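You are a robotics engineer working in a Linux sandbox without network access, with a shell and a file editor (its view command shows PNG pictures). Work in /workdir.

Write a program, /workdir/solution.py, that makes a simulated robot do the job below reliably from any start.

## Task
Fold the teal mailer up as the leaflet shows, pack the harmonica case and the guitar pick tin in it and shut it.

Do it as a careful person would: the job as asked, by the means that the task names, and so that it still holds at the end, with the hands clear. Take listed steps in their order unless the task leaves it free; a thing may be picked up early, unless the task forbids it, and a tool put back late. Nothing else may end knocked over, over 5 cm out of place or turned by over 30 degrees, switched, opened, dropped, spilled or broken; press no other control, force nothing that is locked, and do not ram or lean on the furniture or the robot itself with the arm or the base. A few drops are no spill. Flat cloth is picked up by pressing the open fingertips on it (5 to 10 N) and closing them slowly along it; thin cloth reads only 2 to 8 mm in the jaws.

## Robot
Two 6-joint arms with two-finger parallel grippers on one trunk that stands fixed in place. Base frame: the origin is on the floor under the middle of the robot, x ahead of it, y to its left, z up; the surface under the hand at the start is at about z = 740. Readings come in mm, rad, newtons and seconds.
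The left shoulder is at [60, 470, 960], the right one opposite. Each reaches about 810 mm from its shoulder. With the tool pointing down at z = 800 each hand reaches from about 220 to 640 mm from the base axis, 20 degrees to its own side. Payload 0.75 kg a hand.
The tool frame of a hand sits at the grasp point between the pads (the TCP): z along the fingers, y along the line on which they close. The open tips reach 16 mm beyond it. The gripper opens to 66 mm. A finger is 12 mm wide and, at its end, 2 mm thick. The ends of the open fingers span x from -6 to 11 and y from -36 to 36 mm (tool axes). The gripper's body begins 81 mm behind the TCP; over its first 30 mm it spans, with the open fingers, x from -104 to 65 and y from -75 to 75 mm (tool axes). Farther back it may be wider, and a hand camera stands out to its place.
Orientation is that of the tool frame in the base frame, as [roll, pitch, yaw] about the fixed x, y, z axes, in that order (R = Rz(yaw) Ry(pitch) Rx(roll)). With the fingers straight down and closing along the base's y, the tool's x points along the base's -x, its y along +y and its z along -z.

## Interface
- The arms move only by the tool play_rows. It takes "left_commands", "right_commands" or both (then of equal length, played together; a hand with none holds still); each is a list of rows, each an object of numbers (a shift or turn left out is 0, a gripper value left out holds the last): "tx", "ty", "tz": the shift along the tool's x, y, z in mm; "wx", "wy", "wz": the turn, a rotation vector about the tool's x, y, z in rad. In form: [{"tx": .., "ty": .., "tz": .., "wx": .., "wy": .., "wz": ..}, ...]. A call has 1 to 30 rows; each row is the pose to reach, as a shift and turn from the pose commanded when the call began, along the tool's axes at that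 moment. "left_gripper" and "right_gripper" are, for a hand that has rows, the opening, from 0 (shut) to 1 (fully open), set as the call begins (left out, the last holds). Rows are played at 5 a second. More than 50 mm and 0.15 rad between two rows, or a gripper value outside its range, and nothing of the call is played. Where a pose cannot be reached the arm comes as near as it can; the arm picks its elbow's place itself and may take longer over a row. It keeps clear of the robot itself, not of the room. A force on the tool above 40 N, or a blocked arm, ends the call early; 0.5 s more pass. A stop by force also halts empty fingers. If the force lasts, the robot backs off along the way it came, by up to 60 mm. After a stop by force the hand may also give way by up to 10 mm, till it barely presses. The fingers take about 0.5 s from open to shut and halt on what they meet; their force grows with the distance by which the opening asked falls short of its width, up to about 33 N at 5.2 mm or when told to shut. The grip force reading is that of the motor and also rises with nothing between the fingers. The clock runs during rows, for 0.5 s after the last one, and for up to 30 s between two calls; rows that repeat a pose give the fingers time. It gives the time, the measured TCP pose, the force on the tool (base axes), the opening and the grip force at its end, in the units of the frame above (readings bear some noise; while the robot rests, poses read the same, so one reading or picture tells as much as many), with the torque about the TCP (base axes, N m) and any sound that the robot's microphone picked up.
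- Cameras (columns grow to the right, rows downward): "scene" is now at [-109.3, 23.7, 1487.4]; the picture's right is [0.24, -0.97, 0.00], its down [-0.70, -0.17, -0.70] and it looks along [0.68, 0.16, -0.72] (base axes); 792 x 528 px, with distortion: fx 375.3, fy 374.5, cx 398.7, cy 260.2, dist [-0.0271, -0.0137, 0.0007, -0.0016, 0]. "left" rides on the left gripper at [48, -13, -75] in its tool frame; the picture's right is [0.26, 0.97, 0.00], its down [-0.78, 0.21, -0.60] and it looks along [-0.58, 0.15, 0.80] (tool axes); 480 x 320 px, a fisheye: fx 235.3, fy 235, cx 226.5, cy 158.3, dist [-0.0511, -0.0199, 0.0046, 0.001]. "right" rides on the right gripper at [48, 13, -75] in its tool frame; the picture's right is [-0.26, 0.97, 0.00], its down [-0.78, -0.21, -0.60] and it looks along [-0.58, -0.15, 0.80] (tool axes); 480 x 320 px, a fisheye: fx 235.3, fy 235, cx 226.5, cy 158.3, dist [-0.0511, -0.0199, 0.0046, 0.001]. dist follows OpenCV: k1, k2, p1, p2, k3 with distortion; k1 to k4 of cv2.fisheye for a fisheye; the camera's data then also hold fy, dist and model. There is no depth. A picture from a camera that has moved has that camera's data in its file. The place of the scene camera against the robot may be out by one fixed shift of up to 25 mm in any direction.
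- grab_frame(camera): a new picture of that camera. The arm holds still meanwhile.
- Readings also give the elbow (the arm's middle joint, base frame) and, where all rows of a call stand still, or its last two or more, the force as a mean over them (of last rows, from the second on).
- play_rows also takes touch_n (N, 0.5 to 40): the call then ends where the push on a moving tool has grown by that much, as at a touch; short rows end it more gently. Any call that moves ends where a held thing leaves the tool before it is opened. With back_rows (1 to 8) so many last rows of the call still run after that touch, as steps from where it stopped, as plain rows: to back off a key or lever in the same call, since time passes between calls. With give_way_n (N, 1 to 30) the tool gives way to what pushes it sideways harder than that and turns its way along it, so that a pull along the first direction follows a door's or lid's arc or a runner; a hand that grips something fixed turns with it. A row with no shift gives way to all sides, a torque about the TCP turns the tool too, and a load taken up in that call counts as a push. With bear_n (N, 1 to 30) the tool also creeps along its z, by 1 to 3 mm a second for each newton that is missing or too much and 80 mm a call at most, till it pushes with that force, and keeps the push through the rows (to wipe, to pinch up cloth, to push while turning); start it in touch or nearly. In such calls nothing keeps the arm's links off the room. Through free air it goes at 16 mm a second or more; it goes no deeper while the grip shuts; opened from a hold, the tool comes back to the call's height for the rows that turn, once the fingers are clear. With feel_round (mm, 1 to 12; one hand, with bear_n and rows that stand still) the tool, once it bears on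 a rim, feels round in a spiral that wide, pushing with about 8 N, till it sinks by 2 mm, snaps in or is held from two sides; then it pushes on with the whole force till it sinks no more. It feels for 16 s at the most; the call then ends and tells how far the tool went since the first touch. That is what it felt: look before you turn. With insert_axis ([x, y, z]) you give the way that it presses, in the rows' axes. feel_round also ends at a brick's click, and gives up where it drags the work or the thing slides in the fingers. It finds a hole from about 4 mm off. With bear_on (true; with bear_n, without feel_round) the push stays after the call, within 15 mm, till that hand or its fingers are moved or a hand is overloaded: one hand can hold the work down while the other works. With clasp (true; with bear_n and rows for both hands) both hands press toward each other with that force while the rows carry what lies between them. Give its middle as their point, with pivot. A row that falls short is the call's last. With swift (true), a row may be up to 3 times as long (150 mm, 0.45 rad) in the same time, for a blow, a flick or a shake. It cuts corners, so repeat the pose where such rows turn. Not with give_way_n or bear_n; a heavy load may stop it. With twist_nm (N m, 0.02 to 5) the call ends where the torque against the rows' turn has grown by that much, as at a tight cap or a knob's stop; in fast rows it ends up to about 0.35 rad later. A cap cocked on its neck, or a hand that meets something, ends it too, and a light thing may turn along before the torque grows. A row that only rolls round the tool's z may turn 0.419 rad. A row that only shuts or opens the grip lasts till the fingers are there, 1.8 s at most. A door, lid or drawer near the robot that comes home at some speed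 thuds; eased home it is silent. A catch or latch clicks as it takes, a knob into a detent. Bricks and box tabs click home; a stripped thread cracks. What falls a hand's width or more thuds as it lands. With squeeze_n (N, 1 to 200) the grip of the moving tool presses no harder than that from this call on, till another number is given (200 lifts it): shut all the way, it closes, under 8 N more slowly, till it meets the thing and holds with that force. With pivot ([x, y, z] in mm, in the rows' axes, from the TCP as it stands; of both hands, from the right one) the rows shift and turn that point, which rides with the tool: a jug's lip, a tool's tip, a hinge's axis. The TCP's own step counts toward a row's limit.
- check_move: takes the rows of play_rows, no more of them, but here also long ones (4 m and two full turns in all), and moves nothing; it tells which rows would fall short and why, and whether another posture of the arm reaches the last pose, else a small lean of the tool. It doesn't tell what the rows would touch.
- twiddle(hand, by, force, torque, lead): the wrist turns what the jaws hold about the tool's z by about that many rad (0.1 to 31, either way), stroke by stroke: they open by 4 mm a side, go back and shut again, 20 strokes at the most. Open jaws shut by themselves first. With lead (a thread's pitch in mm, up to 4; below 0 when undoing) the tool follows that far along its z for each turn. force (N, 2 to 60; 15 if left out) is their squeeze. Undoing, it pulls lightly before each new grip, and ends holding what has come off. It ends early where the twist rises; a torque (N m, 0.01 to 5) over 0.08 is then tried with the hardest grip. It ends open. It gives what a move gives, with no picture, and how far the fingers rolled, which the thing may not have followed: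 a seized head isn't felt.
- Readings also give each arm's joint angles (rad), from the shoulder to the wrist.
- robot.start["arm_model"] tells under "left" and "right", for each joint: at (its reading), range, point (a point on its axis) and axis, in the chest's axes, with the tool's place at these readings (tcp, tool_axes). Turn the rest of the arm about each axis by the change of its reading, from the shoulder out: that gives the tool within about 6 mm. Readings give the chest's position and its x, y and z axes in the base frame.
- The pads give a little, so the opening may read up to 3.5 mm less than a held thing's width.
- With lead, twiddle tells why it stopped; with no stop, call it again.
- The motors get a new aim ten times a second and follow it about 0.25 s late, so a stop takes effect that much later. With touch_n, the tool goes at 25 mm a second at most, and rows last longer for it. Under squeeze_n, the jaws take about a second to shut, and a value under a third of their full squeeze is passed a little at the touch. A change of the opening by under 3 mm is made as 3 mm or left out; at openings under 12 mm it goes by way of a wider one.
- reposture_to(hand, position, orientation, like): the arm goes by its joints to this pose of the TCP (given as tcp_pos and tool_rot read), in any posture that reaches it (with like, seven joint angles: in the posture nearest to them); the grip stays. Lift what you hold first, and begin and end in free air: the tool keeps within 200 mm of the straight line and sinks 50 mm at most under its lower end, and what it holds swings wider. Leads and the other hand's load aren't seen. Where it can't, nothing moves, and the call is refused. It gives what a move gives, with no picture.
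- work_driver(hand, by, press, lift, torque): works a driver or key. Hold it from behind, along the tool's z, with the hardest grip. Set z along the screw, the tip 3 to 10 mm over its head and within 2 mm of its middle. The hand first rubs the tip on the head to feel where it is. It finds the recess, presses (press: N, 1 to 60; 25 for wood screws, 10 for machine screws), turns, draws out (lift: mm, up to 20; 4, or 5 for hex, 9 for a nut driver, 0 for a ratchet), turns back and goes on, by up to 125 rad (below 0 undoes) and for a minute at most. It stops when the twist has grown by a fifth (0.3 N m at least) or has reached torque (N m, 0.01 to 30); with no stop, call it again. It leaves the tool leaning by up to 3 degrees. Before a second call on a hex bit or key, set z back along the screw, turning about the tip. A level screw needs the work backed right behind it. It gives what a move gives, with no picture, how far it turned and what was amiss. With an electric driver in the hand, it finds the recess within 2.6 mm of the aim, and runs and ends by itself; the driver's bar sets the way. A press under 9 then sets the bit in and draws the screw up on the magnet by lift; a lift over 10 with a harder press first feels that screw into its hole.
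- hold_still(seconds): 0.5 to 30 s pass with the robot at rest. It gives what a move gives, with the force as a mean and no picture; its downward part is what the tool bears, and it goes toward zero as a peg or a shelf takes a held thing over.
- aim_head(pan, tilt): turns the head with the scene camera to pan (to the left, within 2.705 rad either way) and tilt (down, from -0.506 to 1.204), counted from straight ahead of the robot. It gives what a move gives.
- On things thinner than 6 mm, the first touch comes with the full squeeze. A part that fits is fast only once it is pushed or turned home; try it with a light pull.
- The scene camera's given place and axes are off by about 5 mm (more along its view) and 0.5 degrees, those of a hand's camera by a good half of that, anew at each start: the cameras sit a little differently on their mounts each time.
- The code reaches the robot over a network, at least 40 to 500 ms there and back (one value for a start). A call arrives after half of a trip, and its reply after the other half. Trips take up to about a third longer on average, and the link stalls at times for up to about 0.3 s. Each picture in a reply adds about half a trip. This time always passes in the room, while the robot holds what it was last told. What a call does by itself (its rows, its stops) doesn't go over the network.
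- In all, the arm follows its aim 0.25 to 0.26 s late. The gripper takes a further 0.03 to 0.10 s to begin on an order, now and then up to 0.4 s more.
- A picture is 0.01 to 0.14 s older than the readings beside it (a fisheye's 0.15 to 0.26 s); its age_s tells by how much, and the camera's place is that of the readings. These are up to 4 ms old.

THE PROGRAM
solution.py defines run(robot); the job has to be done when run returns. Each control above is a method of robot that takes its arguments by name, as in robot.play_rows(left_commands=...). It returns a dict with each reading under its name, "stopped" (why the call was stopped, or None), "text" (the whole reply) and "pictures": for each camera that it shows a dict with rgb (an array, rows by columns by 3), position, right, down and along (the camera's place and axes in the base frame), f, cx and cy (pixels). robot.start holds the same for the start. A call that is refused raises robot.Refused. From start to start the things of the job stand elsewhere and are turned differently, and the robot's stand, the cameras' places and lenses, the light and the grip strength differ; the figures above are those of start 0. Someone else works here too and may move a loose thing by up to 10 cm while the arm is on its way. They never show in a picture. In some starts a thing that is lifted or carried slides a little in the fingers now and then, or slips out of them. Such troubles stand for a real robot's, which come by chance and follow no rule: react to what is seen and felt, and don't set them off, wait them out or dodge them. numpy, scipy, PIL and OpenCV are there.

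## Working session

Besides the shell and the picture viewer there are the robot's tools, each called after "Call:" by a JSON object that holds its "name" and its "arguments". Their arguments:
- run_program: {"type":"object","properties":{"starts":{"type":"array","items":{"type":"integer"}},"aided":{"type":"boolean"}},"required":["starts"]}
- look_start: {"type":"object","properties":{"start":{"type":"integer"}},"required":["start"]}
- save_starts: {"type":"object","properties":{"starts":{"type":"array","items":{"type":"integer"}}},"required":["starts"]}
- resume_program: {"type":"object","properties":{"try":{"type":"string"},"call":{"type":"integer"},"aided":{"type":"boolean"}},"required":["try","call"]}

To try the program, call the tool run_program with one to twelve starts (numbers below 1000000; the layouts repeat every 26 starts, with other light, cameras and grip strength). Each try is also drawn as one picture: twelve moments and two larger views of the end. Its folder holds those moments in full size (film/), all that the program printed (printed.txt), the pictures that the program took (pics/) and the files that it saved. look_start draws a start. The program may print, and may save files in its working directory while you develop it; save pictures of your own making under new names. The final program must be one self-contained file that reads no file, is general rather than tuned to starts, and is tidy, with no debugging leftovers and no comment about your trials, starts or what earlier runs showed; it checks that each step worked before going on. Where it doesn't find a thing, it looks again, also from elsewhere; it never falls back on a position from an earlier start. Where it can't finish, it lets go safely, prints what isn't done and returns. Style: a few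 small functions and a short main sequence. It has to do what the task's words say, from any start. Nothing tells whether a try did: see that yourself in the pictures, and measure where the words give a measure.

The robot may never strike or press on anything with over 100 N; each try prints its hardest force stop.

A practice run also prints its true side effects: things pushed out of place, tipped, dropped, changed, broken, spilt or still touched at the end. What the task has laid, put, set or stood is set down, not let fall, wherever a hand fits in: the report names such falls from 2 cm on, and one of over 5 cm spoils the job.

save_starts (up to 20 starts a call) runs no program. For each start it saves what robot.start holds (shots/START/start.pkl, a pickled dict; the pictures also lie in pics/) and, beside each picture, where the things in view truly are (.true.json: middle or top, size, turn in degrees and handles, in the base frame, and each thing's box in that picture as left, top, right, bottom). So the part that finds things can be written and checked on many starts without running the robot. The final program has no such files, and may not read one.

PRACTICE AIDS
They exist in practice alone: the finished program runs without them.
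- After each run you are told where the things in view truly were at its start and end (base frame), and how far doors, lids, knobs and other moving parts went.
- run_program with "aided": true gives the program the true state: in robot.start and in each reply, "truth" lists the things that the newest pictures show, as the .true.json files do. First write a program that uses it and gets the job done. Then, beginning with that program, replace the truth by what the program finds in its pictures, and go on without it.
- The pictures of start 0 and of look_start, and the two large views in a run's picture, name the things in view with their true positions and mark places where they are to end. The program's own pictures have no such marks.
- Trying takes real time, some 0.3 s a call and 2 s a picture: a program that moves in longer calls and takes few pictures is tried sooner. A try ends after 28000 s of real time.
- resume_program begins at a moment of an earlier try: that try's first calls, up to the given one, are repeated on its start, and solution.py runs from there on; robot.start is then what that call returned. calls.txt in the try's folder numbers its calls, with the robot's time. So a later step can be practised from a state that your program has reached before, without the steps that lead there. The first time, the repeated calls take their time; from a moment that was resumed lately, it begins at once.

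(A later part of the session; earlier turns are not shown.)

```bash
cd /workdir && cat src/kin.py src/model.py src/arm2.py
```

```text
import numpy as np
import cv2
from scipy.spatial.transform import Rotation as Rot

SIDE = {"left": 1, "right": -1}
UPPER, UPPER_BEND, FORE, HAND = 305.94, 0.1974, 300.0, 199.7
Q_LOW = np.array([-3.05, -1.81, 0.04, -3.05, -1.83, -3.05])
Q_HIGH = np.array([3.05, 1.22, 3.10, 3.05, 2.19, 3.05])
TOOL_ON_WRIST = np.array([[0.0, 0, 1], [0, 1, 0], [-1, 0, 0]])


def rx(a):
    c, s = np.cos(a), np.sin(a)
    return np.array([[1, 0, 0], [0, c, -s], [0, s, c]])


def ry(a):
    c, s = np.cos(a), np.sin(a)
    return np.array([[c, 0, s], [0, 1, 0], [-s, 0, c]])


def rz(a):
    c, s = np.cos(a), np.sin(a)
    return np.array([[c, -s, 0], [s, c, 0], [0, 0, 1]])


def pose(R=None, p=(0, 0, 0)):
    T = np.eye(4)
    if R is not None:
        T[:3, :3] = R
    T[:3, 3] = p
    return T


def inv(T):
    return pose(T[:3, :3].T, -T[:3, :3].T @ T[:3, 3])


def apply(T, P):
    return np.asarray(P, float) @ T[:3, :3].T + T[:3, 3]


def unit(v):
    v = np.asarray(v, float)
    return v / np.linalg.norm(v)


def rotvec(R):
    return Rot.from_matrix(R).as_rotvec()


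def turn(w):
    return cv2.Rodrigues(np.asarray(w, float))[0]


def blend(A, B, t):
    return pose(A[:3, :3] @ turn(t * rotvec(A[:3, :3].T @ B[:3, :3])), A[:3, 3] + t * (B[:3, 3] - A[:3, 3]))


def forward(s, q, links=False):
    shoulder = np.array([60.0, 470.0 * s, 960.0])
    R = rz(-s * q[0])
    elbow = shoulder + R @ [UPPER * np.sin(q[1] + UPPER_BEND), 0, UPPER * np.cos(q[1] + UPPER_BEND)]
    R = R @ ry(q[1] + q[2] - np.pi / 2)
    wrist = elbow + FORE * R[:, 0]
    R = R @ rx(-s * q[3]) @ ry(q[4]) @ rx(-s * q[5])
    T = pose(R @ TOOL_ON_WRIST, wrist + HAND * R[:, 0])
    return (T, shoulder, elbow, wrist) if links else T


def inverse(s, T, near=None):
    d = T[:3, 3] - HAND * T[:3, 2] - [60.0, 470.0 * s, 960.0]
    reach = np.linalg.norm(d)
    if not 120 < reach < UPPER + FORE - 1:
        return None
    azimuth = np.arctan2(d[1], d[0])
    lean = np.arctan2(np.hypot(d[0], d[1]), d[2]) - np.arccos((UPPER**2 + reach**2 - FORE**2) / (2 * UPPER * reach))
    bend = np.pi - np.arccos((UPPER**2 + FORE**2 - reach**2) / (2 * UPPER * FORE))
    M = (rz(azimuth) @ ry(lean + bend - np.pi / 2)).T @ T[:3, :3] @ TOOL_ON_WRIST.T
    best = None
    for flip in (1, -1):
        pitch = flip * np.arccos(np.clip(M[0, 0], -1, 1))
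        roll = np.arctan2(flip * M[1, 0], -flip * M[2, 0])
        spin = np.arctan2(flip * M[0, 1], flip * M[0, 2])
        q = np.array([-s * azimuth, lean - UPPER_BEND, bend + UPPER_BEND, -s * roll, pitch, -s * spin])
        if near is None:
            return q
        if best is None or np.abs(q - near).sum() < np.abs(best - near).sum():
            best = q
    return best


def jacobian(s, q, point=(0, 0, 0)):
    T, shoulder, elbow, wrist = forward(s, q, True)
    side = rz(-s * q[0])[:, 1]
    fore = unit(wrist - elbow)
    axes = np.array([[0, 0, -s], side, side, -s * fore, turn(-s * q[3] * fore) @ side, -s * T[:3, 2]])
    levers = apply(T, point) - np.array([shoulder, shoulder, elbow, wrist, wrist, wrist])
    return np.vstack([np.cross(axes, levers).T, axes.T])


# The blank in its own frame: u toward the lid, v to the left, z up from the table (mm).
# Each panel: the panel it hangs on, its direction from the crease, the crease's distance.
MID = 1.5
CREASES = {"front": ("base", (-1, 0), 54), "back": ("base", (1, 0), 54),
           "lid": ("back", (1, 0), 119), "flap": ("lid", (1, 0), 223.4)}
for _hand, _s in SIDE.items():
    for _name, _parent, _at in (("outer", "base", 88.3), ("top", _hand + " outer", 153.3), ("inner", _hand + " top", 160),
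                                ("front ear", "front", 85), ("back ear", "back", 85), ("wing", "lid", 77)):
        CREASES[f"{_hand} {_name}"] = (_parent, (0, _s), _at)


def folded(panel, angles):
    if panel == "base":
        return np.eye(4)
    parent, (du, dv), at = CREASES[panel]
    R = turn(np.radians(angles.get(panel, 0)) * np.array([dv, -du, 0]))
    pivot = np.array([du * at, dv * at, MID])
    return folded(parent, angles) @ pose(R, pivot - R @ pivot)

import pickle, json
np.set_printoptions(suppress=True,linewidth=200,precision=1)
LOG=[]
STIFF=np.array([55,290,230,60,110,20.])
TIP=np.array([3.,0,16])
def droop(s,q):
    T,sh,el,wr=forward(s,q,True)
    load=-jacobian(s,q,[-20,0,-100])[2]
    side=rz(-s*q[0])[:,0]
    load[1]+=.3*(el-sh)@side+.8*(wr-sh)@side;load[2]+=.8*(wr-el)@side
    sag=load*[0,.0195,.012,.04,.04,0]
    return sag*1e-3,np.array([3.2,3.5+.012*load[1],6.5,4.4,4.2,4.4])*1e-3
class Bot:
    def __init__(self, robot, off, fresh=True):
        self.robot=robot; self.read=robot.start; self.off=off; self.truth=robot.start.get('truth');self.cmd={}
        for h in SIDE:
            p=np.round(self.read[h+'_tcp_pos'],1)+[0,0,6];o=list(self.read[h+'_tool_rot'])
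            self.read=robot.reposture_to(hand=h,position=list(map(float,p)),orientation=o,like=list(self.read[h+'_joint angles']))
            self.cmd[h]=pose(Rot.from_euler('xyz',o).as_matrix(),p)
        self.want={h:self.true(h) for h in SIDE}; self.at={h:self.q(h)+off[h] for h in SIDE};self.F={h:np.zeros(3) for h in SIDE}
        self.way={h:np.zeros(6) for h in SIDE};self.trim={h:np.zeros((2,6)) for h in SIDE};self.moved={h:np.zeros(6) for h in SIDE}
    def measured(self,h):
        return pose(Rot.from_euler('xyz',self.read[h+'_tool_rot']).as_matrix(),self.read[h+'_tcp_pos'])
    def q(self,h):
        q=np.delete(np.array(self.read[h+'_joint angles'],float),2);f=inverse(SIDE[h],self.measured(h),q)
        return q if f is None or np.abs(f-q).max()>.02 else f
    def true(self,h): return forward(SIDE[h],self.q(h)+self.off[h])
    def comp(self,h,path,F=None):
        s=SIDE[h];out=[];at=self.at[h];way=self.way[h];self.moved[h]=np.zeros(6)
        F0=self.F[h];F=F0 if F is None else np.array(F,float)
        for k,T in enumerate(path):
            q=inverse(s,T,at);f=(F0+(F-F0)*(k+1)/len(path)) if F.ndim==1 else F[min(k,len(F)-1)]
            assert q is not None and (q>Q_LOW).all() and (q<Q_HIGH).all(),(h,T[:3,3],q)
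            m=np.abs(q-at)>np.array([1,1,1.5,3,2,4])*1e-3;d=np.sign(q-at)
            self.moved[h]=np.where(m,np.where(d==way,self.moved[h],0)+np.abs(q-at),self.moved[h])
            way=np.where(m,d,way);at=np.where(m,q,at);sag,band=droop(s,q)
            out.append(forward(s,q-self.off[h]+way*band-sag-self.trim[h][0]-self.trim[h][1]*way+jacobian(s,q,TIP)[:3].T@f/STIFF/1000))
        self.want[h]=path[-1];self.F[h]=f;self.at[h]=at;self.way[h]=way
        return out
    def play(self,paths,grip={},F={},free=False,**kw):
        n=max(len(p) for p in paths.values())
        paths={h:self.comp(h,list(p)+[p[-1]]*(n-len(p)),F.get(h)) for h,p in paths.items()}
        for i in range(0,n,30):
            a=dict(kw)
            for h,p in paths.items():
                rows=[]
                for T in p[i:i+30]:
                    D=inv(self.cmd[h])@T
                    rows.append(dict(zip(('tx','ty','tz','wx','wy','wz'),map(float,np.r_[D[:3,3],rotvec(D[:3,:3])]))))
                a[h+'_commands']=rows
                if h in grip: a[h+'_gripper']=float(grip[h])
            r=self.robot.play_rows(**a); self.read=r; self.truth=r.get('truth')
            for h,p in paths.items(): self.cmd[h]=p[i:i+30][-1]
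            LOG.append(dict(cmd={h:self.cmd[h].copy() for h in SIDE},want=dict(self.want),moved=list(paths),read={k:v for k,v in r.items() if k not in('pictures','truth')}))
            ex=[l for l in r['text'].split('\n') if not l.startswith(('left_','right_','chest','head','time_s','stop','left joints','right joints'))]
            if r['stopped']: raise RuntimeError(r['stopped'])
            if r['stopped'] or ex: print('  !!',r['time_s'],r['stopped'],ex)
        if free:
            for h in paths:
                q=self.q(h)+self.off[h];e=np.clip(q-self.at[h],-.005,.005)*(self.moved[h]>0)
                self.trim[h]+=.2*np.array([e,e*self.way[h]]);self.at[h]=q
        return r
    def settle(self,h,pt=TIP,tol=(1.5,1.5,.8),n=4):
        for i in range(n):
            e=apply(self.true(h),pt)-apply(self.want[h],pt)
            if (np.abs(e)<tol).all(): break
            self.play({h:[self.want[h]]*2},free=True)
        return i
    def line(self,h,goals,step=25,rstep=0.1):
        out=[];A=self.want[h]
        for B in goals:
            n=int(np.ceil(max(np.linalg.norm(B[:3,3]-A[:3,3])/step,np.linalg.norm(rotvec(A[:3,:3].T@B[:3,:3]))/rstep,1e-3)))
            out+=[blend(A,B,(i+1)/n) for i in range(n)];A=B
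        return out
    def jline(self,h,B):
        s=SIDE[h];a=inverse(s,self.want[h],self.q(h));b=inverse(s,B,a)
        assert b is not None,B
        for n in range(1,200):
            P=[forward(s,a+(b-a)*i/n) for i in range(n+1)]
            if all(np.linalg.norm(x[:3,3]-y[:3,3])<28 and np.linalg.norm(rotvec(x[:3,:3].T@y[:3,:3]))<0.1 for x,y in zip(P,P[1:])): return P[1:]
    def go(self,h,*goals,grip=None,step=25,F=None,hold=0,**kw):
        return self.play({h:self.line(h,goals,step)+[goals[-1]]*hold},{} if grip is None else {h:grip},{h:F},**kw)
    def jgo(self,h,goal,grip=None):
        return self.play({h:self.jline(h,goal)},{} if grip is None else {h:grip},free=True)
    def pic(self,c):
        r=self.robot.grab_frame(camera=c);self.truth=r.get('truth')
        LOG.append(dict(pic=c,data=r['pictures'][c],truth=self.truth,true={h:self.true(h) for h in SIDE},read={k:v for k,v in self.read.items() if k not in('pictures','truth')}))
        return r['pictures'][c]
    def box(self):
        m=[t for t in self.truth if t['name']=='teal mailer']
        if m: self.B=pose(rz(np.radians(m[0]['yaw']+90)),m[0]['centre'][:2]+[740]);self.m=m[0]
        return self.B
    def show(self,tag,h=None,pt=TIP,only=None):
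        B=self.box();m=self.m
        a={''.join(w[0] for w in t['name'].split()[2:]):t['now'] for t in self.truth if 'now' in t}
        s=''
        if h: s='tip %s err %s F %s w %.1f'%(apply(inv(B)@self.true(h),pt),B[:3,:3].T@(apply(self.true(h),pt)-apply(self.want[h],pt)),B[:3,:3].T@np.array(self.read[h+'_contact_force']),self.read[h+'_width'])
        print(tag,s,'| %d %d %d y%d t%d'%(*m['centre'],m['yaw']+90,m['tilt']),' '.join('%s %.0f'%(k,v) for k,v in sorted(a.items()) if abs(v)>0.7 and (only is None or k in only)))
def hand(z,y,p,pt=TIP):
    z=unit(z);y=unit(np.array(y,float)-z*np.dot(y,z));R=np.c_[np.cross(y,z),y,z];return pose(R,np.array(p,float)-R@pt)
def up(T,d): return pose(T[:3,:3],T[:3,3]+[0,0,d])
def dump(): pickle.dump(LOG,open('log.pkl','wb'));print('\n'*3000)
OFF0={'left':np.array([1.6,-7.4,7.7,4.5,-10.1,8.7])*1e-3,'right':np.array([2.7,-6,9.3,-21.3,.4,13.5])*1e-3}
def sind(a): return np.sin(np.radians(a))
def cosd(a): return np.cos(np.radians(a))
```

```bash
cd /workdir && cat exp/lib.py exp/e11.py exp/e12.py dr last dry.py
```

```text
Z=np.array([0,0,1.])
def relax(b,h):
    b.want[h]=b.true(h);b.at[h]=b.q(h)+b.off[h];return b.want[h]
def shift(T,d): return pose(T[:3,:3],T[:3,3]+d)
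def hold(b,h,u,v,z=(.15,.35,-.9),F=18,yaw=32):
    s=SIDE[h];B=b.box();H=lambda k:B@hand([z[0],-s*z[1],z[2]],[-cosd(yaw),-s*sind(yaw),0] if s<0 else [cosd(yaw),sind(yaw),0],[u,s*v,k])
    b.jgo(h,H(45),grip=0);b.go(h,H(12),free=True);b.go(h,H(2),step=5)
    b.go(h,relax(b,h),F=[0,0,-F],hold=2)
def release(b,h,d=60):
    b.go(h,b.want[h],F=[0,0,0],hold=1);b.go(h,up(b.want[h],d),free=True)
def flick(b,h,panel,p,n,path,N=6,tilt=15,carry=lambda a:np.eye(3),finger=1,tag='',off=True,lift=45,other=None):
    B=b.box();n=unit([n[0],n[1],0]);A=np.array([3,33.*finger,16]);e=np.zeros(3)
    def T(out,hgt,a={}):
        R=carry(a);return B@hand(R@(-sind(tilt)*n-cosd(tilt)*Z),R@(cosd(tilt)*n-sind(tilt)*Z)*finger,apply(folded(panel,a),np.r_[p,hgt]+out*n)+e,A)
    b.jgo(h,T(4,lift),grip=1)
    b.go(h,T(4,10),free=True);b.go(h,T(4,-.7),step=4);b.show(tag+' low',h,A)
    e=apply(inv(B)@relax(b,h),A)-np.r_[p,0];e-=n*(e@n)
    push=lambda a:B[:3,:3]@folded(panel,a)[:3,:3]@(-N*n)
    b.go(h,T(0,0),F=push({})+[0,0,-1],hold=2);b.show('   in',h,A)
    e=apply(inv(B)@relax(b,h),A)-np.r_[p,0]
    P={h:[T(0,0,a) for a in path]};F={h:[push(a) for a in path]}
    b.play(P,F=F);b.show('   up',h,A)
    if off: b.go(h,T(15,.5,path[-1]),F=[0,0,0]);b.show('   off')
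def flat(x,y,a): return pose(rz(a),[x,y,740])
def xya(B): return np.array([B[0,3],B[1,3],np.arctan2(B[1,0],B[0,0])])
def drag(b,goal,at=(0,125),down=5,mu=.45):
    B=b.box();P={h:np.array([at[0],s*at[1],3.]) for h,s in SIDE.items()}
    O={h:hand([.1,-.25*s,-.95],[.8,.6*s,0] if s>0 else [-.8,.6,0],[0,0,0]) for h,s in SIDE.items()}
    T=lambda h,B,dz=0:shift(O[h],apply(B,P[h])+[0,0,dz])
    b.play({h:b.jline(h,T(h,B,40)) for h in SIDE},{h:0 for h in SIDE},free=True)
    b.play({h:b.line(h,[T(h,B,9)]) for h in SIDE},free=True);b.play({h:b.line(h,[T(h,B,-1)],4) for h in SIDE})
    for h in SIDE: P[h]=apply(inv(B),apply(relax(b,h),TIP))
    now=xya(B);goal=np.array(goal,float);aim=goal.copy()
    for it in range(4):
        n=int(max(np.linalg.norm(apply(flat(*aim),P[h])-apply(flat(*now),P[h])) for h in SIDE)/10)+1
        path=[flat(*(now+(aim-now)*k/n)) for k in range(n+1)]
        F={h:[np.r_[mu*(down+3)*unit(apply(c,P[h])-apply(a,P[h]))[:2],-down] for a,c in zip(path,path[1:])] for h in SIDE}
        b.play({h:[T(h,c) for c in path] for h in SIDE},F={h:[[0,0,-down]]+F[h] for h in SIDE})
        l,r=[apply(relax(b,h),TIP) for h in SIDE];d=P['left']-P['right'];a=np.arctan2((l-r)[1],(l-r)[0])-np.arctan2(d[1],d[0])
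        now=np.r_[((l+r)/2-rz(a)@(P['left']+P['right'])/2)[:2],a];b.show('drag %s'%(now*[1,1,57.3]),'left')
        if (np.abs(now-goal)<[4,4,.02]).all(): break
    b.play({h:[b.want[h]]*2 for h in SIDE},F={h:[0,0,0] for h in SIDE});b.play({h:b.line(h,[up(b.want[h],50)]) for h in SIDE},free=True);b.show('dragged')
def angle(b,key): return ([t['now'] for t in b.truth if t['name']=='teal mailer '+key]+[-99])[0]
def run(robot):
  try:
    b=Bot(robot,OFF0);h='left'
    hold(b,'right',20,45)
    flick(b,h,'left wing',(183,132.2),(0,1),[{'left wing':t,'back':2*(t>5)} for t in (4,10,17,25,33,40)],N=5.5,tag='wing');b.pic(h);b.show('')
    if [t['now'] for t in b.truth+[dict(name='left lid wing',now=20)] if 'left lid wing' in t['name']][0]<6: return
    A=np.array([3,33,16.]);B=b.box()
    def W(v,z,t,th=0,s=0,u=183,pt=A,a=None):
        M=folded('left wing',a or {'back':th})
        return B@M@hand([-sind(t)*sind(s),-sind(t)*cosd(s),-cosd(t)],[cosd(t)*sind(s),cosd(t)*cosd(s),-sind(t)],[u,v,z],pt)
    b.go(h,W(145,25,52),free=True);b.go(h,W(140,4,52),step=8,free=True);b.go(h,W(120,4,52),step=8);b.show(' under',h,A)
    b.go(h,W(112,16,60),W(98,22,70),step=6);b.show(' under',h,A);b.pic('scene')
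    G=lambda th:W(np.interp(th,[10,30],[98,90]),np.interp(th,[10,40],[0,-2]),np.interp(th,[10,30,85],[72,80,90]),th,np.interp(th,[20,85],[0,55]),np.interp(th,[20,70],[183,170]))
    at=10
    for top in (30,60,85):
        b.go(h,*[G(a) for a in np.arange(at,top+1,5)]);b.show(' top %d'%top,h,A);at=top
    b.pic('scene')
    P=lambda bk,l,w:W(98,1.5,90,0,55,168,TIP,{'back':bk,'lid':l,'left wing':w})
    b.go(h,*[P(100,0,0)]*5,grip=0,step=8,squeeze_n=20);b.show(' pinch',h);b.pic('scene')
    for a in ((105,-10,-10),(110,-25,-20),(114,-45,-25),(87,-18,0)):
        b.go(h,P(*a),step=6);b.show(str(a),h)
        if a[0]==114: b.pic('scene')
    b.go(h,*[b.want[h]]*4,grip=.6);b.show(' open',h);b.pic('scene');b.show('')
    b.go(h,b.want[h]@pose(None,[0,0,-70]));b.pic('scene');b.show('end')
  finally: dump()
def test(b,h,panel,key,p,n,top,N,tilt,down,rows,N0,first=False):
    B=b.box();n=unit([n[0],n[1],0]);A=np.array([3,33.,16]);e=np.zeros(3)
    def T(out,hgt,a=0): return B@hand(-sind(tilt)*n-cosd(tilt)*Z,cosd(tilt)*n-sind(tilt)*Z,apply(folded(panel,{panel:a}),np.r_[p,hgt]+out*n)+e,A)
    if first: b.jgo(h,T(4,45),grip=1);b.pic(h)
    b.go(h,T(4,10),free=True);b.go(h,T(4,-.7),step=4)
    tip=lambda:apply(inv(B)@b.true(h),A)
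    t0=tip();a0=angle(b,key);e=apply(inv(B)@relax(b,h),A)-np.r_[p,0];e-=n*(e@n)
    push=lambda a,N:B[:3,:3]@folded(panel,{panel:a})[:3,:3]@(-N*n)
    b.go(h,T(0,0),F=push(0,N0)+[0,0,-down],hold=2);t1=tip();f=b.read[h+'_contact_force']
    e=apply(inv(B)@relax(b,h),A)-np.r_[p,0]
    al=top*(np.arange(1,rows+1)/rows)
    b.play({h:[T(0,0,a) for a in al]},F={h:[push(a,N) for a in al]});a1=angle(b,key);t2=tip()
    b.go(h,T(12,.5,top),F=[0,0,0])
    print('N',N0,N,'tilt',tilt,'down',down,'rows',rows,t0[1:],t1[1:],f,t2,'ang %.1f > %.1f'%(a0,a1),b.m['centre'][:2],b.m['yaw'])
def run(robot):
  try:
    b=Bot(robot,OFF0)
    drag(b,(322,0,0))
    b.jgo('left',shift(b.want['left'],[60,60,0]))
    hold(b,'right',20,45);first=True
    for N0,N,down,rows in ((5.5,5.5,1,3),(8,5.5,1,3),(8,5.5,4,3),(8,5.5,1,2),(8,5.5,1,6),(4,4,-2,3)):
      for tilt in (4,15,25):
        test(b,'left','left wing','left lid wing',(183,132.2),(0,1),18,N,tilt,down,rows,N0,first=first);first=False
  finally: dump()
#!/bin/bash
cd /workdir; ./mk src/kin.py src/model.py src/arm2.py exp/lib.py "$1"; python3 dry.py $2 2>&1 | cut -c1-170 | grep -E "call.*\{'|Err|ok|line"
#!/usr/bin/env python3
import glob,sys
from PIL import Image
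r=sorted(glob.glob('/workdir/runs/*'))[-1]
print(r);print('\n'.join(l for l in open(r+'/printed.txt').read().split('\n') if l))
f=sorted(x for x in glob.glob(r+'/pics/*.png') if '/000_' not in x)[-int(sys.argv[1]) if len(sys.argv)>1 else -9:]
W=Image.new('RGB',(1440,320*((len(f)+2)//3) or 1))
for i,x in enumerate(f):
    im=Image.open(x)
    if 'scene' in x: im=im.crop((290,190,620,410)).resize((480,320),Image.LANCZOS)
    W.paste(im,(i%3*480,i//3*320))
W.save('/workdir/v/a.png')
"kinematic dry run of solution.py: joint limits, wrist singularity, table / plate / other-arm clearance"
import pickle,sys,json,os,numpy as np
from scipy.spatial import cKDTree
exec(open('/workdir/src/kin.py').read())
a=open('/workdir/src/arm2.py').read();exec(a[a.index('def droop'):a.index('class Bot')])
def boxpts(x,y,z,n=4): return np.array([(a,b,c) for a in np.linspace(*x,n) for b in np.linspace(*y,n) for c in np.linspace(*z,n)])
BODY=np.vstack([boxpts((-27,18),(-75,75),(-78,-97),6),boxpts((-104,-35),(-25,25),(-96,-132)),boxpts((20,62),(-25,25),(-73,-92),3),boxpts((-30,30),(-30,30),(-100,-230),4)])
def fingers(w): return np.array([(x,s*(w/2+y),z) for s in(1,-1) for z,xs,t in((-10,(-14,15),14),(-45,(-32,25),30),(-70,(-32,25),30)) for x in xs for y in(0,t)])
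class Mock:
    class Refused(Exception): pass
    def __init__(s,n):
        s.start=pickle.load(open('/workdir/shots/%d/start.pkl'%n,'rb'));s.r={k:v for k,v in s.start.items() if k!='pictures'}
        s.r['truth']=s.start['truth']=json.load(open('/workdir/shots/%d/pics/000_scene.true.json'%n))['things'];s.n=0
        s.T={h:pose(Rot.from_euler('xyz',s.r[h+'_tool_rot']).as_matrix(),s.r[h+'_tcp_pos']) for h in SIDE}
        s.q={h:np.delete(s.r[h+'_joint angles'],2) for h in SIDE};s.rows=0;s.a=dict(s.q)
    def pts(s,h):
        T,sh,el,wr=forward(SIDE[h],s.a[h],True);return np.vstack([apply(T,np.vstack([BODY,fingers(s.r[h+'_width'])]))])
    def play_rows(s,**a):
        s.n+=1;T0=dict(s.T);hs=[h for h in SIDE if h+'_commands' in a];w={}
        def note(k,v,lim):
            if v<lim: w[k]=round(min(w.get(k,v),v),2)
        for h in hs:
            if h+'_gripper' in a: s.r[h+'_width']=66*a[h+'_gripper']
        for i in range(len(a[hs[0]+'_commands'])):
            s.rows+=1
            for h in hs:
                r=a[h+'_commands'][i];T=T0[h]@pose(turn([r[k] for k in('wx','wy','wz')]),[r[k] for k in('tx','ty','tz')])
                D=inv(s.T[h])@T;assert np.linalg.norm(D[:3,3])<50 and np.linalg.norm(rotvec(D[:3,:3]))<.15,('row too long',s.n,i,h)
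                q=inverse(SIDE[h],T,s.q[h]);note(h[0]+' jump',-np.abs(q-s.q[h]).max(),-.3);s.q[h]=q;s.T[h]=T;sg,bd=droop(SIDE[h],q);s.a[h]=np.clip(s.a[h],q+sg-bd,q+sg+bd)
                note(h[0]+' limit%d'%np.minimum(q-Q_LOW,Q_HIGH-q).argmin(),np.minimum(q-Q_LOW,Q_HIGH-q).min(),.12);note(h[0]+' sing',abs(q[4]),.12);note(h[0]+' elbow',q[2]-UPPER_BEND,.45)
                P=s.pts(h);note(h[0]+' table',P[:,2].min()-740,6);m=P[:,0]<195
                if m.any(): note(h[0]+' plate',P[m,2].min()-833,10)
            note('hands',cKDTree(s.pts('left')).query(s.pts('right'))[0].min(),35)
        if w or os.environ.get('V'): print('   [call %d]'%s.n,{k:float(v) for k,v in w.items()},*[h[0]+str(s.q[h].round(1)) for h in hs])
        for h in hs:
            T=forward(SIDE[h],s.a[h]);s.r[h+'_tcp_pos']=list(T[:3,3]);s.r[h+'_tool_rot']=list(Rot.from_matrix(T[:3,:3]).as_euler('xyz'));s.r[h+'_joint angles']=list(np.insert(s.a[h],2,0))
        return dict(s.r,stopped=None,text='time_s')
    def hold_still(s,seconds): s.n+=1;return dict(s.r,stopped=None,text='time_s')
    def reposture_to(s,hand,position,orientation,like=None):
        s.n+=1;s.T[hand]=pose(Rot.from_euler('xyz',orientation).as_matrix(),position);s.q[hand]=inverse(SIDE[hand],s.T[hand],s.q[hand]);return dict(s.r,stopped=None,text='time_s')
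    def aim_head(s,**k): s.n+=1;return dict(s.r,stopped=None,text='time_s')
    def grab_frame(s,camera): s.n+=1;return dict(pictures=s.start['pictures'],truth=s.r['truth'])
if __name__=='__main__':
    g={'__name__':'x'};exec(open('/workdir/solution.py').read(),g);g['dump']=lambda:0
    if not os.environ.get('V'): g['print']=lambda *a,**k:0
    m=Mock(int(sys.argv[1]) if len(sys.argv)>1 else 0);g['run'](m);print('ok',m.n,'calls',m.rows,'rows')
```

View /workdir/start0/pics/000_scene.png

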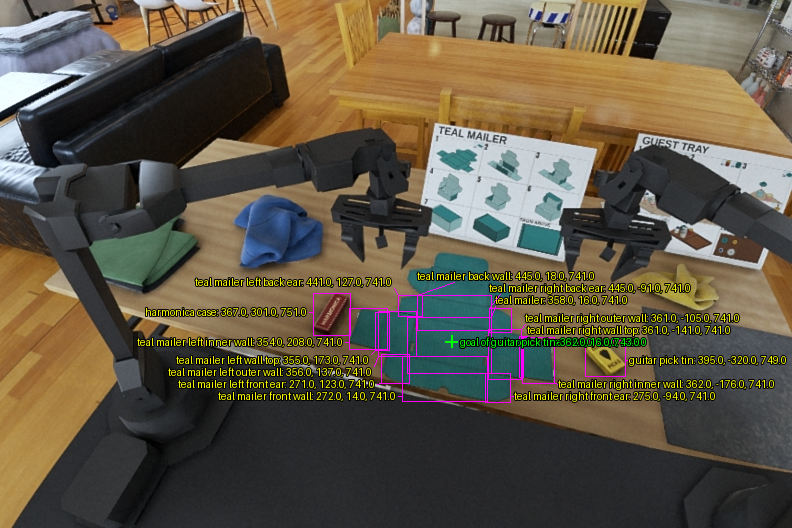

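```bash
cd /workdir && cat flat.py an3.py && ls v runs/022_start0 && cat shots/0/pics/000_scene.true.json | head -c 3000
```

```text
exec(open('/workdir/src/kin.py').read())
import pickle,sys
from scipy.ndimage import map_coordinates
from scipy.optimize import least_squares
np.set_printoptions(suppress=True,linewidth=200,precision=1)
def proj(p,C):
    x,y,z=C[...,0],C[...,1],C[...,2];k=p['dist']
    if p['model']=='fisheye':
        r=np.hypot(x,y);t=np.arctan2(r,z);td=t*(1+k[0]*t**2+k[1]*t**4+k[2]*t**6+k[3]*t**8);s=td/np.maximum(r,1e-9);a,b=x*s,y*s
    else:
        x=x/z;y=y/z;r2=x*x+y*y;f=1+k[0]*r2+k[1]*r2**2+k[4]*r2**3
        a=x*f+2*k[2]*x*y+k[3]*(r2+2*x*x);b=y*f+k[2]*(r2+2*y*y)+2*k[3]*x*y
    return np.stack([p['f']*a+p['cx'],p['fy']*b+p['cy']],-1)
def campose(p):
    U,_,V=np.linalg.svd(np.c_[p['right'],p['down'],p['along']]);return pose(U@V,p['position'])
half=[(-118,11),(-118,85),None,(-116,88),(-115,110),(-101,134),(-57.5,134),None,(-55.5,136),(-55.5,153.3),None,(-51.3,155),(-48.6,224),None,(-48.6,224),(-42,224),None,(-16,224),(16,224),None,(42,224),(48.6,224),None,(48.6,224),(51.3,155),None,(55.5,153.3),(55.5,136),None,(57.5,134),(101.5,134),(115.3,110),(116.5,88),None,(124.5,86),(131,99),(141,112),(166,132.2),(199.5,132.2),(217.7,79),None,(225,72.1),(264,72.1),(276.5,66.5),(282,55),(282,0),None,
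 (16.6,84),(16.6,79),(41.7,79),(41.7,84),(16.6,84),None,(-41.7,84),(-41.7,79),(-16.6,79),(-16.6,84),(-41.7,84)]
def samples(half,d=4):
    P=[];N=[];I=[]
    for i,(a,b) in enumerate(zip(half,half[1:])):
        if a is None or b is None: continue
        a=np.array(a,float);b=np.array(b,float);L=np.linalg.norm(b-a);n=max(1,int(L/d));t=(b-a)/L
        for j in range(n):
            p=a+(b-a)*(j+.5)/n
            for s in (1,-1): P.append([p[0],s*p[1],1.5]);N.append([-t[1],s*t[0],0]);I.append(i)
    return np.array(P),np.array(N),np.array(I)
MP,MN,MI=samples(half)
def chroma(p):
    f=cv2.GaussianBlur(p['rgb'].astype(np.float32),(0,0),0.7);return (f[...,1]+f[...,2])/2-f[...,0],f
def fit(p,T,ranges=(30,20,12,8,5,3,3)):
    "T: model->camera"
    c,f=chroma(p);H,W=c.shape;rel=c/(f.sum(-1)/3+8)
    for rg in ranges:
        q=proj(p,apply(T,MP));t=proj(p,apply(T,MP+np.cross(MN,[0,0,1])))-q;o=proj(p,apply(T,MP+MN))-q
        n=np.c_[-t[:,1],t[:,0]];n/=np.linalg.norm(n,axis=1)[:,None];n*=np.sign((n*o).sum(1))[:,None]
        s=np.arange(-rg-3,rg+3.1,.5);X=q[:,None]+n[:,None]*s[:,None]
        v=map_coordinates(c,[X[...,1],X[...,0]],order=1,cval=np.nan);r=map_coordinates(rel,[X[...,1],X[...,0]],order=1,cval=np.nan)
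        g=v[:,4:-8]-v[:,8:-4];ok=(r[:,:-12]>0.35)&(r[:,12:]<-0.15)
        sl=MI>=len(half)-11;ok[sl]=(r[sl,:-12]>0.35)&(r[sl,10:-2]<0.2)&(rg<=5)
        g=np.nan_to_num(np.where(ok,g,0))*np.exp(-.5*(s[6:-6]/(rg*.8))**2);j=g.argmax(1);good=g.max(1)>8
        d=np.zeros(len(q))
        for i in np.where(good)[0]:
            w=v[i,j[i]:j[i]+13];lev=w[0]*.5+min(0,w[-1])*0.25;k=np.argmax(w<lev)
            if k==0: good[i]=False;continue
            d[i]=s[j[i]+k-1]+.5*(w[k-1]-lev)/(w[k-1]-w[k])
        tgt=(q+n*d[:,None])[good];nn=n[good];PP=MP[good]
        def res(x): return ((proj(p,apply(pose(turn(x[:3]),x[3:])@T,PP))-tgt)*nn).sum(1)
        if good.sum()<20: return None
        o=least_squares(res,np.zeros(6),loss='cauchy',f_scale=max(.5,rg/6),x_scale=[.01]*3+[1]*3,max_nfev=15);T=pose(turn(o.x[:3]),o.x[3:])@T
    return T,o.fun,good,tgt,nn
def load(run):
    L=pickle.load(open(run+'/log.pkl','rb'));m=[t for t in L[0]['start']['truth'] if t['name']=='teal mailer'][0]
    return L,pose(rz(np.radians(m['yaw']+90)),m['centre'][:2]+[741.5])
if __name__=='__main__':
  for run in sys.argv[1:]:
    L,B=load(run);out=[];ims=[]
    for e in L:
        if e.get('pic') not in SIDE: continue
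        p=e['data'];h=e['pic'];C=campose(p);o=fit(p,inv(C)@B)
        if o is None: continue
        T,r,good,tgt,nn=o;Ct=B@inv(T);rd=e['read'];M=pose(Rot.from_euler('xyz',rd[h+'_tool_rot']).as_matrix(),rd[h+'_tcp_pos']);Mt=Ct@inv(C)@M
        out.append(dict(h=h,T=T,M=M,Mt=Mt,C=C,q=np.delete(rd[h+'_joint angles'],2),good=good,tgt=tgt,nn=nn,r=r,p=p,cmd=e['cmd'][h]))
        if len(out)%3==0: print(h[0],good.sum(),'%.2f'%np.median(np.abs(r)),'dp',Mt[:3,3]-M[:3,3],'dR base',np.degrees(rotvec(Mt[:3,:3]@M[:3,:3].T)),'tool',np.degrees(rotvec(M[:3,:3].T@Mt[:3,:3])))
        im=cv2.resize(p['rgb'],None,fx=1.5,fy=1.5)
        for x in proj(p,apply(T,MP)): cv2.circle(im,tuple(((x+.5)*1.5-.5).round().astype(int)),1,(255,0,0),-1)
        ims.append(im)
    pickle.dump(out,open(run+'/fits.pkl','wb'))
    cv2.imwrite('v/a.png',np.vstack([np.hstack(ims[1:3]),np.hstack(ims[-4:-2])])[...,::-1])
from flat import *
runs=sys.argv[1:]
def jac(s,q):
    T=forward(s,q);J=np.zeros((6,6))
    for i in range(6):
        d=np.zeros(6);d[i]=1e-5;U=forward(s,q+d);J[:3,i]=(U[:3,3]-T[:3,3])/1e-5;J[3:,i]=rotvec(U[:3,:3]@T[:3,:3].T)/1e-5
    return J
def pot(s,q):
    T,sh,el,wr=forward(s,q,True);return 9.81e-3*(0.8*(sh[2]+.7*(el[2]-sh[2]))+0.8*(el[2]+wr[2])/2+0.9*apply(T,[-15,0,-110])[2])
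def grav(s,q): return -np.array([(pot(s,q+1e-4*np.eye(6)[i])-pot(s,q))/1e-4 for i in range(6)])
for run in runs:
    L,B=load(run);F0=pickle.load(open(run+'/fits.pkl','rb'))
    for h,s in SIDE.items():
        F=[f for f in F0 if f['h']==h and np.median(np.abs(f['r']))<0.6 and f['good'].sum()>100]
        for f in F:
            f['q0']=inverse(s,f['M'],f['q']);f['g']=grav(s,f['q0']);f['mount']=inv(f['M'])@f['C'];f['e']=inverse(s,f['cmd'],f['q'])-f['q0']
        for f,g in zip(F,[F[0]]+F): f['dir']=np.tanh((f['q0']-g['q0'])/.02)
        def model(x,f):
            q=f['q0']+x[:6]*.01+x[15:21]*f['g']*.003+x[21:27]*f['dir']*.003+np.sin(f['q0'])*x[27:33]*.01+np.cos(f['q0'])*x[33:39]*.01
            return pose(rz(x[14]*.005),[x[12],x[13],0])@pose(turn([x[39]*.003,x[40]*.003,0]),[0,0,x[41]])@forward(s,q)@f['mount']@pose(turn(x[6:9]*.003),x[9:12]*2)
        for name,act in [('offs+mount',list(range(15))),('+grav',list(range(21))),('+dir',list(range(27))),('+sin',list(range(42)))]:
            def full(y): x=np.zeros(42);x[act]=y;return x
            def res(y):
                x=full(y);return np.r_[np.concatenate([((proj(f['p'],apply(inv(model(x,f))@B,MP[f['good']]))-f['tgt'])*f['nn']).sum(1)[::3] for f in F]),y*.3]
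            o=least_squares(res,np.zeros(len(act)),loss='soft_l1',max_nfev=20);x=full(o.x)
            E=np.array([apply(model(x,f)@inv(f['mount']),[0,0,16])-apply(f['Mt'],[0,0,16]) for f in F])
            print(run[-7:],h,name,'px %.2f (free %.2f)'%(np.median(np.abs(o.fun)),np.median(np.abs(np.concatenate([f['r'] for f in F])))),'tip rms',np.sqrt((E**2).mean(0)))
            if name!='+sin':print('     q',x[:6]*10,'mount',x[6:9]*3,x[9:12]*2,'box',x[12:15],'g',x[15:21]*3,'dir',x[21:27]*3)
runs/022_start0:
calls.txt
film
film.png
log.pkl
pics
printed.txt
solution.py

v:
a.png
b.png
blank.png
leaf.png
m1.png
m2.png
med.npy
{"time_s": 0.0, "things": [{"name": "teal mailer", "centre": [358.0, 16.0, 741.0], "size": [176.0, 108.0, 3.0], "yaw": -89.0, "tilt": 0, "foot_top_z": [740.0, 743.0], "box": [407, 317, 491, 373]}, {"name": "harmonica case", "centre": [367.0, 301.0, 751.0], "size": [40.0, 108.0, 22.0], "yaw": -97.0, "tilt": 0, "foot_top_z": [740.0, 762.0], "box": [313, 293, 350, 335]}, {"name": "teal mailer inside", "top": [362.0, 16.0, 743.0], "size": [132.0, 81.0], "yaw": -89.0}, {"name": "guitar pick tin", "centre": [395.0, -320.0, 749.0], "size": [46.0, 72.0, 18.0], "yaw": -50.0, "tilt": 0, "foot_top_z": [740.0, 758.0], "box": [585, 340, 625, 376]}, {"name": "teal mailer right inner wall", "centre": [362.0, -176.0, 741.0], "handles": [[362.0, -200.0, 741.0]], "moves": "turns", "axis": [-1.0, -0.02, 0.0], "pivot": [361.0, -144.0, 741.0], "now": 0.0, "shut_open": [90.0, 0.0], "box": [522, 337, 554, 383]}, {"name": "teal mailer right wall top", "centre": [361.0, -141.0, 741.0], "moves": "turns", "axis": [-1.0, -0.02, 0.0], "pivot": [361.0, -137.0, 741.0], "now": 0.0, "shut_open": [90.0, 0.0], "box": [519, 336, 523, 377]}, {"name": "teal mailer left wall top", "centre":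 [355.0, 173.0, 741.0], "moves": "turns", "axis": [1.0, 0.02, 0.0], "pivot": [355.0, 169.0, 741.0], "now": 0.0, "shut_open": [90.0, 0.0], "box": [375, 312, 389, 350]}, {"name": "teal mailer left outer wall", "centre": [356.0, 137.0, 741.0], "moves": "turns", "axis": [1.0, 0.02, 0.0], "pivot": [356.0, 104.0, 741.0], "now": -0.0, "shut_open": [90.0, 0.0], "box": [378, 311, 416, 356]}, {"name": "teal mailer left front ear", "centre": [271.0, 123.0, 741.0], "handles": [[274.0, 141.0, 741.0]], "moves": "turns", "axis": [1.0, 0.02, 0.0], "pivot": [269.0, 99.0, 741.0], "now": -0.0, "shut_open": [90.0, 0.0], "box": [381, 354, 409, 383]}, {"name": "teal mailer left inner wall", "centre": [354.0, 208.0, 741.0], "handles": [[354.0, 232.0, 741.0]], "moves": "turns", "axis": [1.0, 0.02, 0.0], "pivot": [355.0, 176.0, 741.0], "now": 0.0, "shut_open": [90.0, 0.0], "box": [349, 308, 387, 349]}, {"name": "teal mailer right outer wall", "centre": [361.0, -105.0, 741.0], "moves": "turns", "axis": [-1.0, -0.02, 0.0], "pivot": [360.0, -72.0, 741.0], "now": -0.0, "shut_open": [90.0, 0.0], "box": [488, 329, 521, 379]}, {"name": "teal mailer right back ear", "centre": [445.0, -91.0, 741.0], "handles": [[442.0, -109.0, 741.0]], "moves": "turns", "axis": [-1.0, -0.02, 0.0], "pivot": [447.0, -67.0, 741.0], "now": 0.0, "shut_open": [90.0, 0.0], "box": [489, 308, 511, 332]}, {"name": "teal mailer left back ear", "centre": [441.0, 127.0, 741.0], "handles": [[437.0, 145.0, 741.0]], "moves": "turns", "axis": [1.0, 0.02, 0.0], "pivot": [444.0, 103.0, 741.0], "now": 0.0, "shut_open": [90.0, 0.0], "box": [398, 295, 422, 316]}, {"name": "teal mailer right front ear", "centre": [275.0, -94.0, 741.0], "handles": [[279.0, -112.0, 741.0]], "moves": "turns", "axis": [-1.0, -0.02, 0.0], "pivot": [273.0, -71.0, 741.0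], "now": -0.0, "shut_open
```

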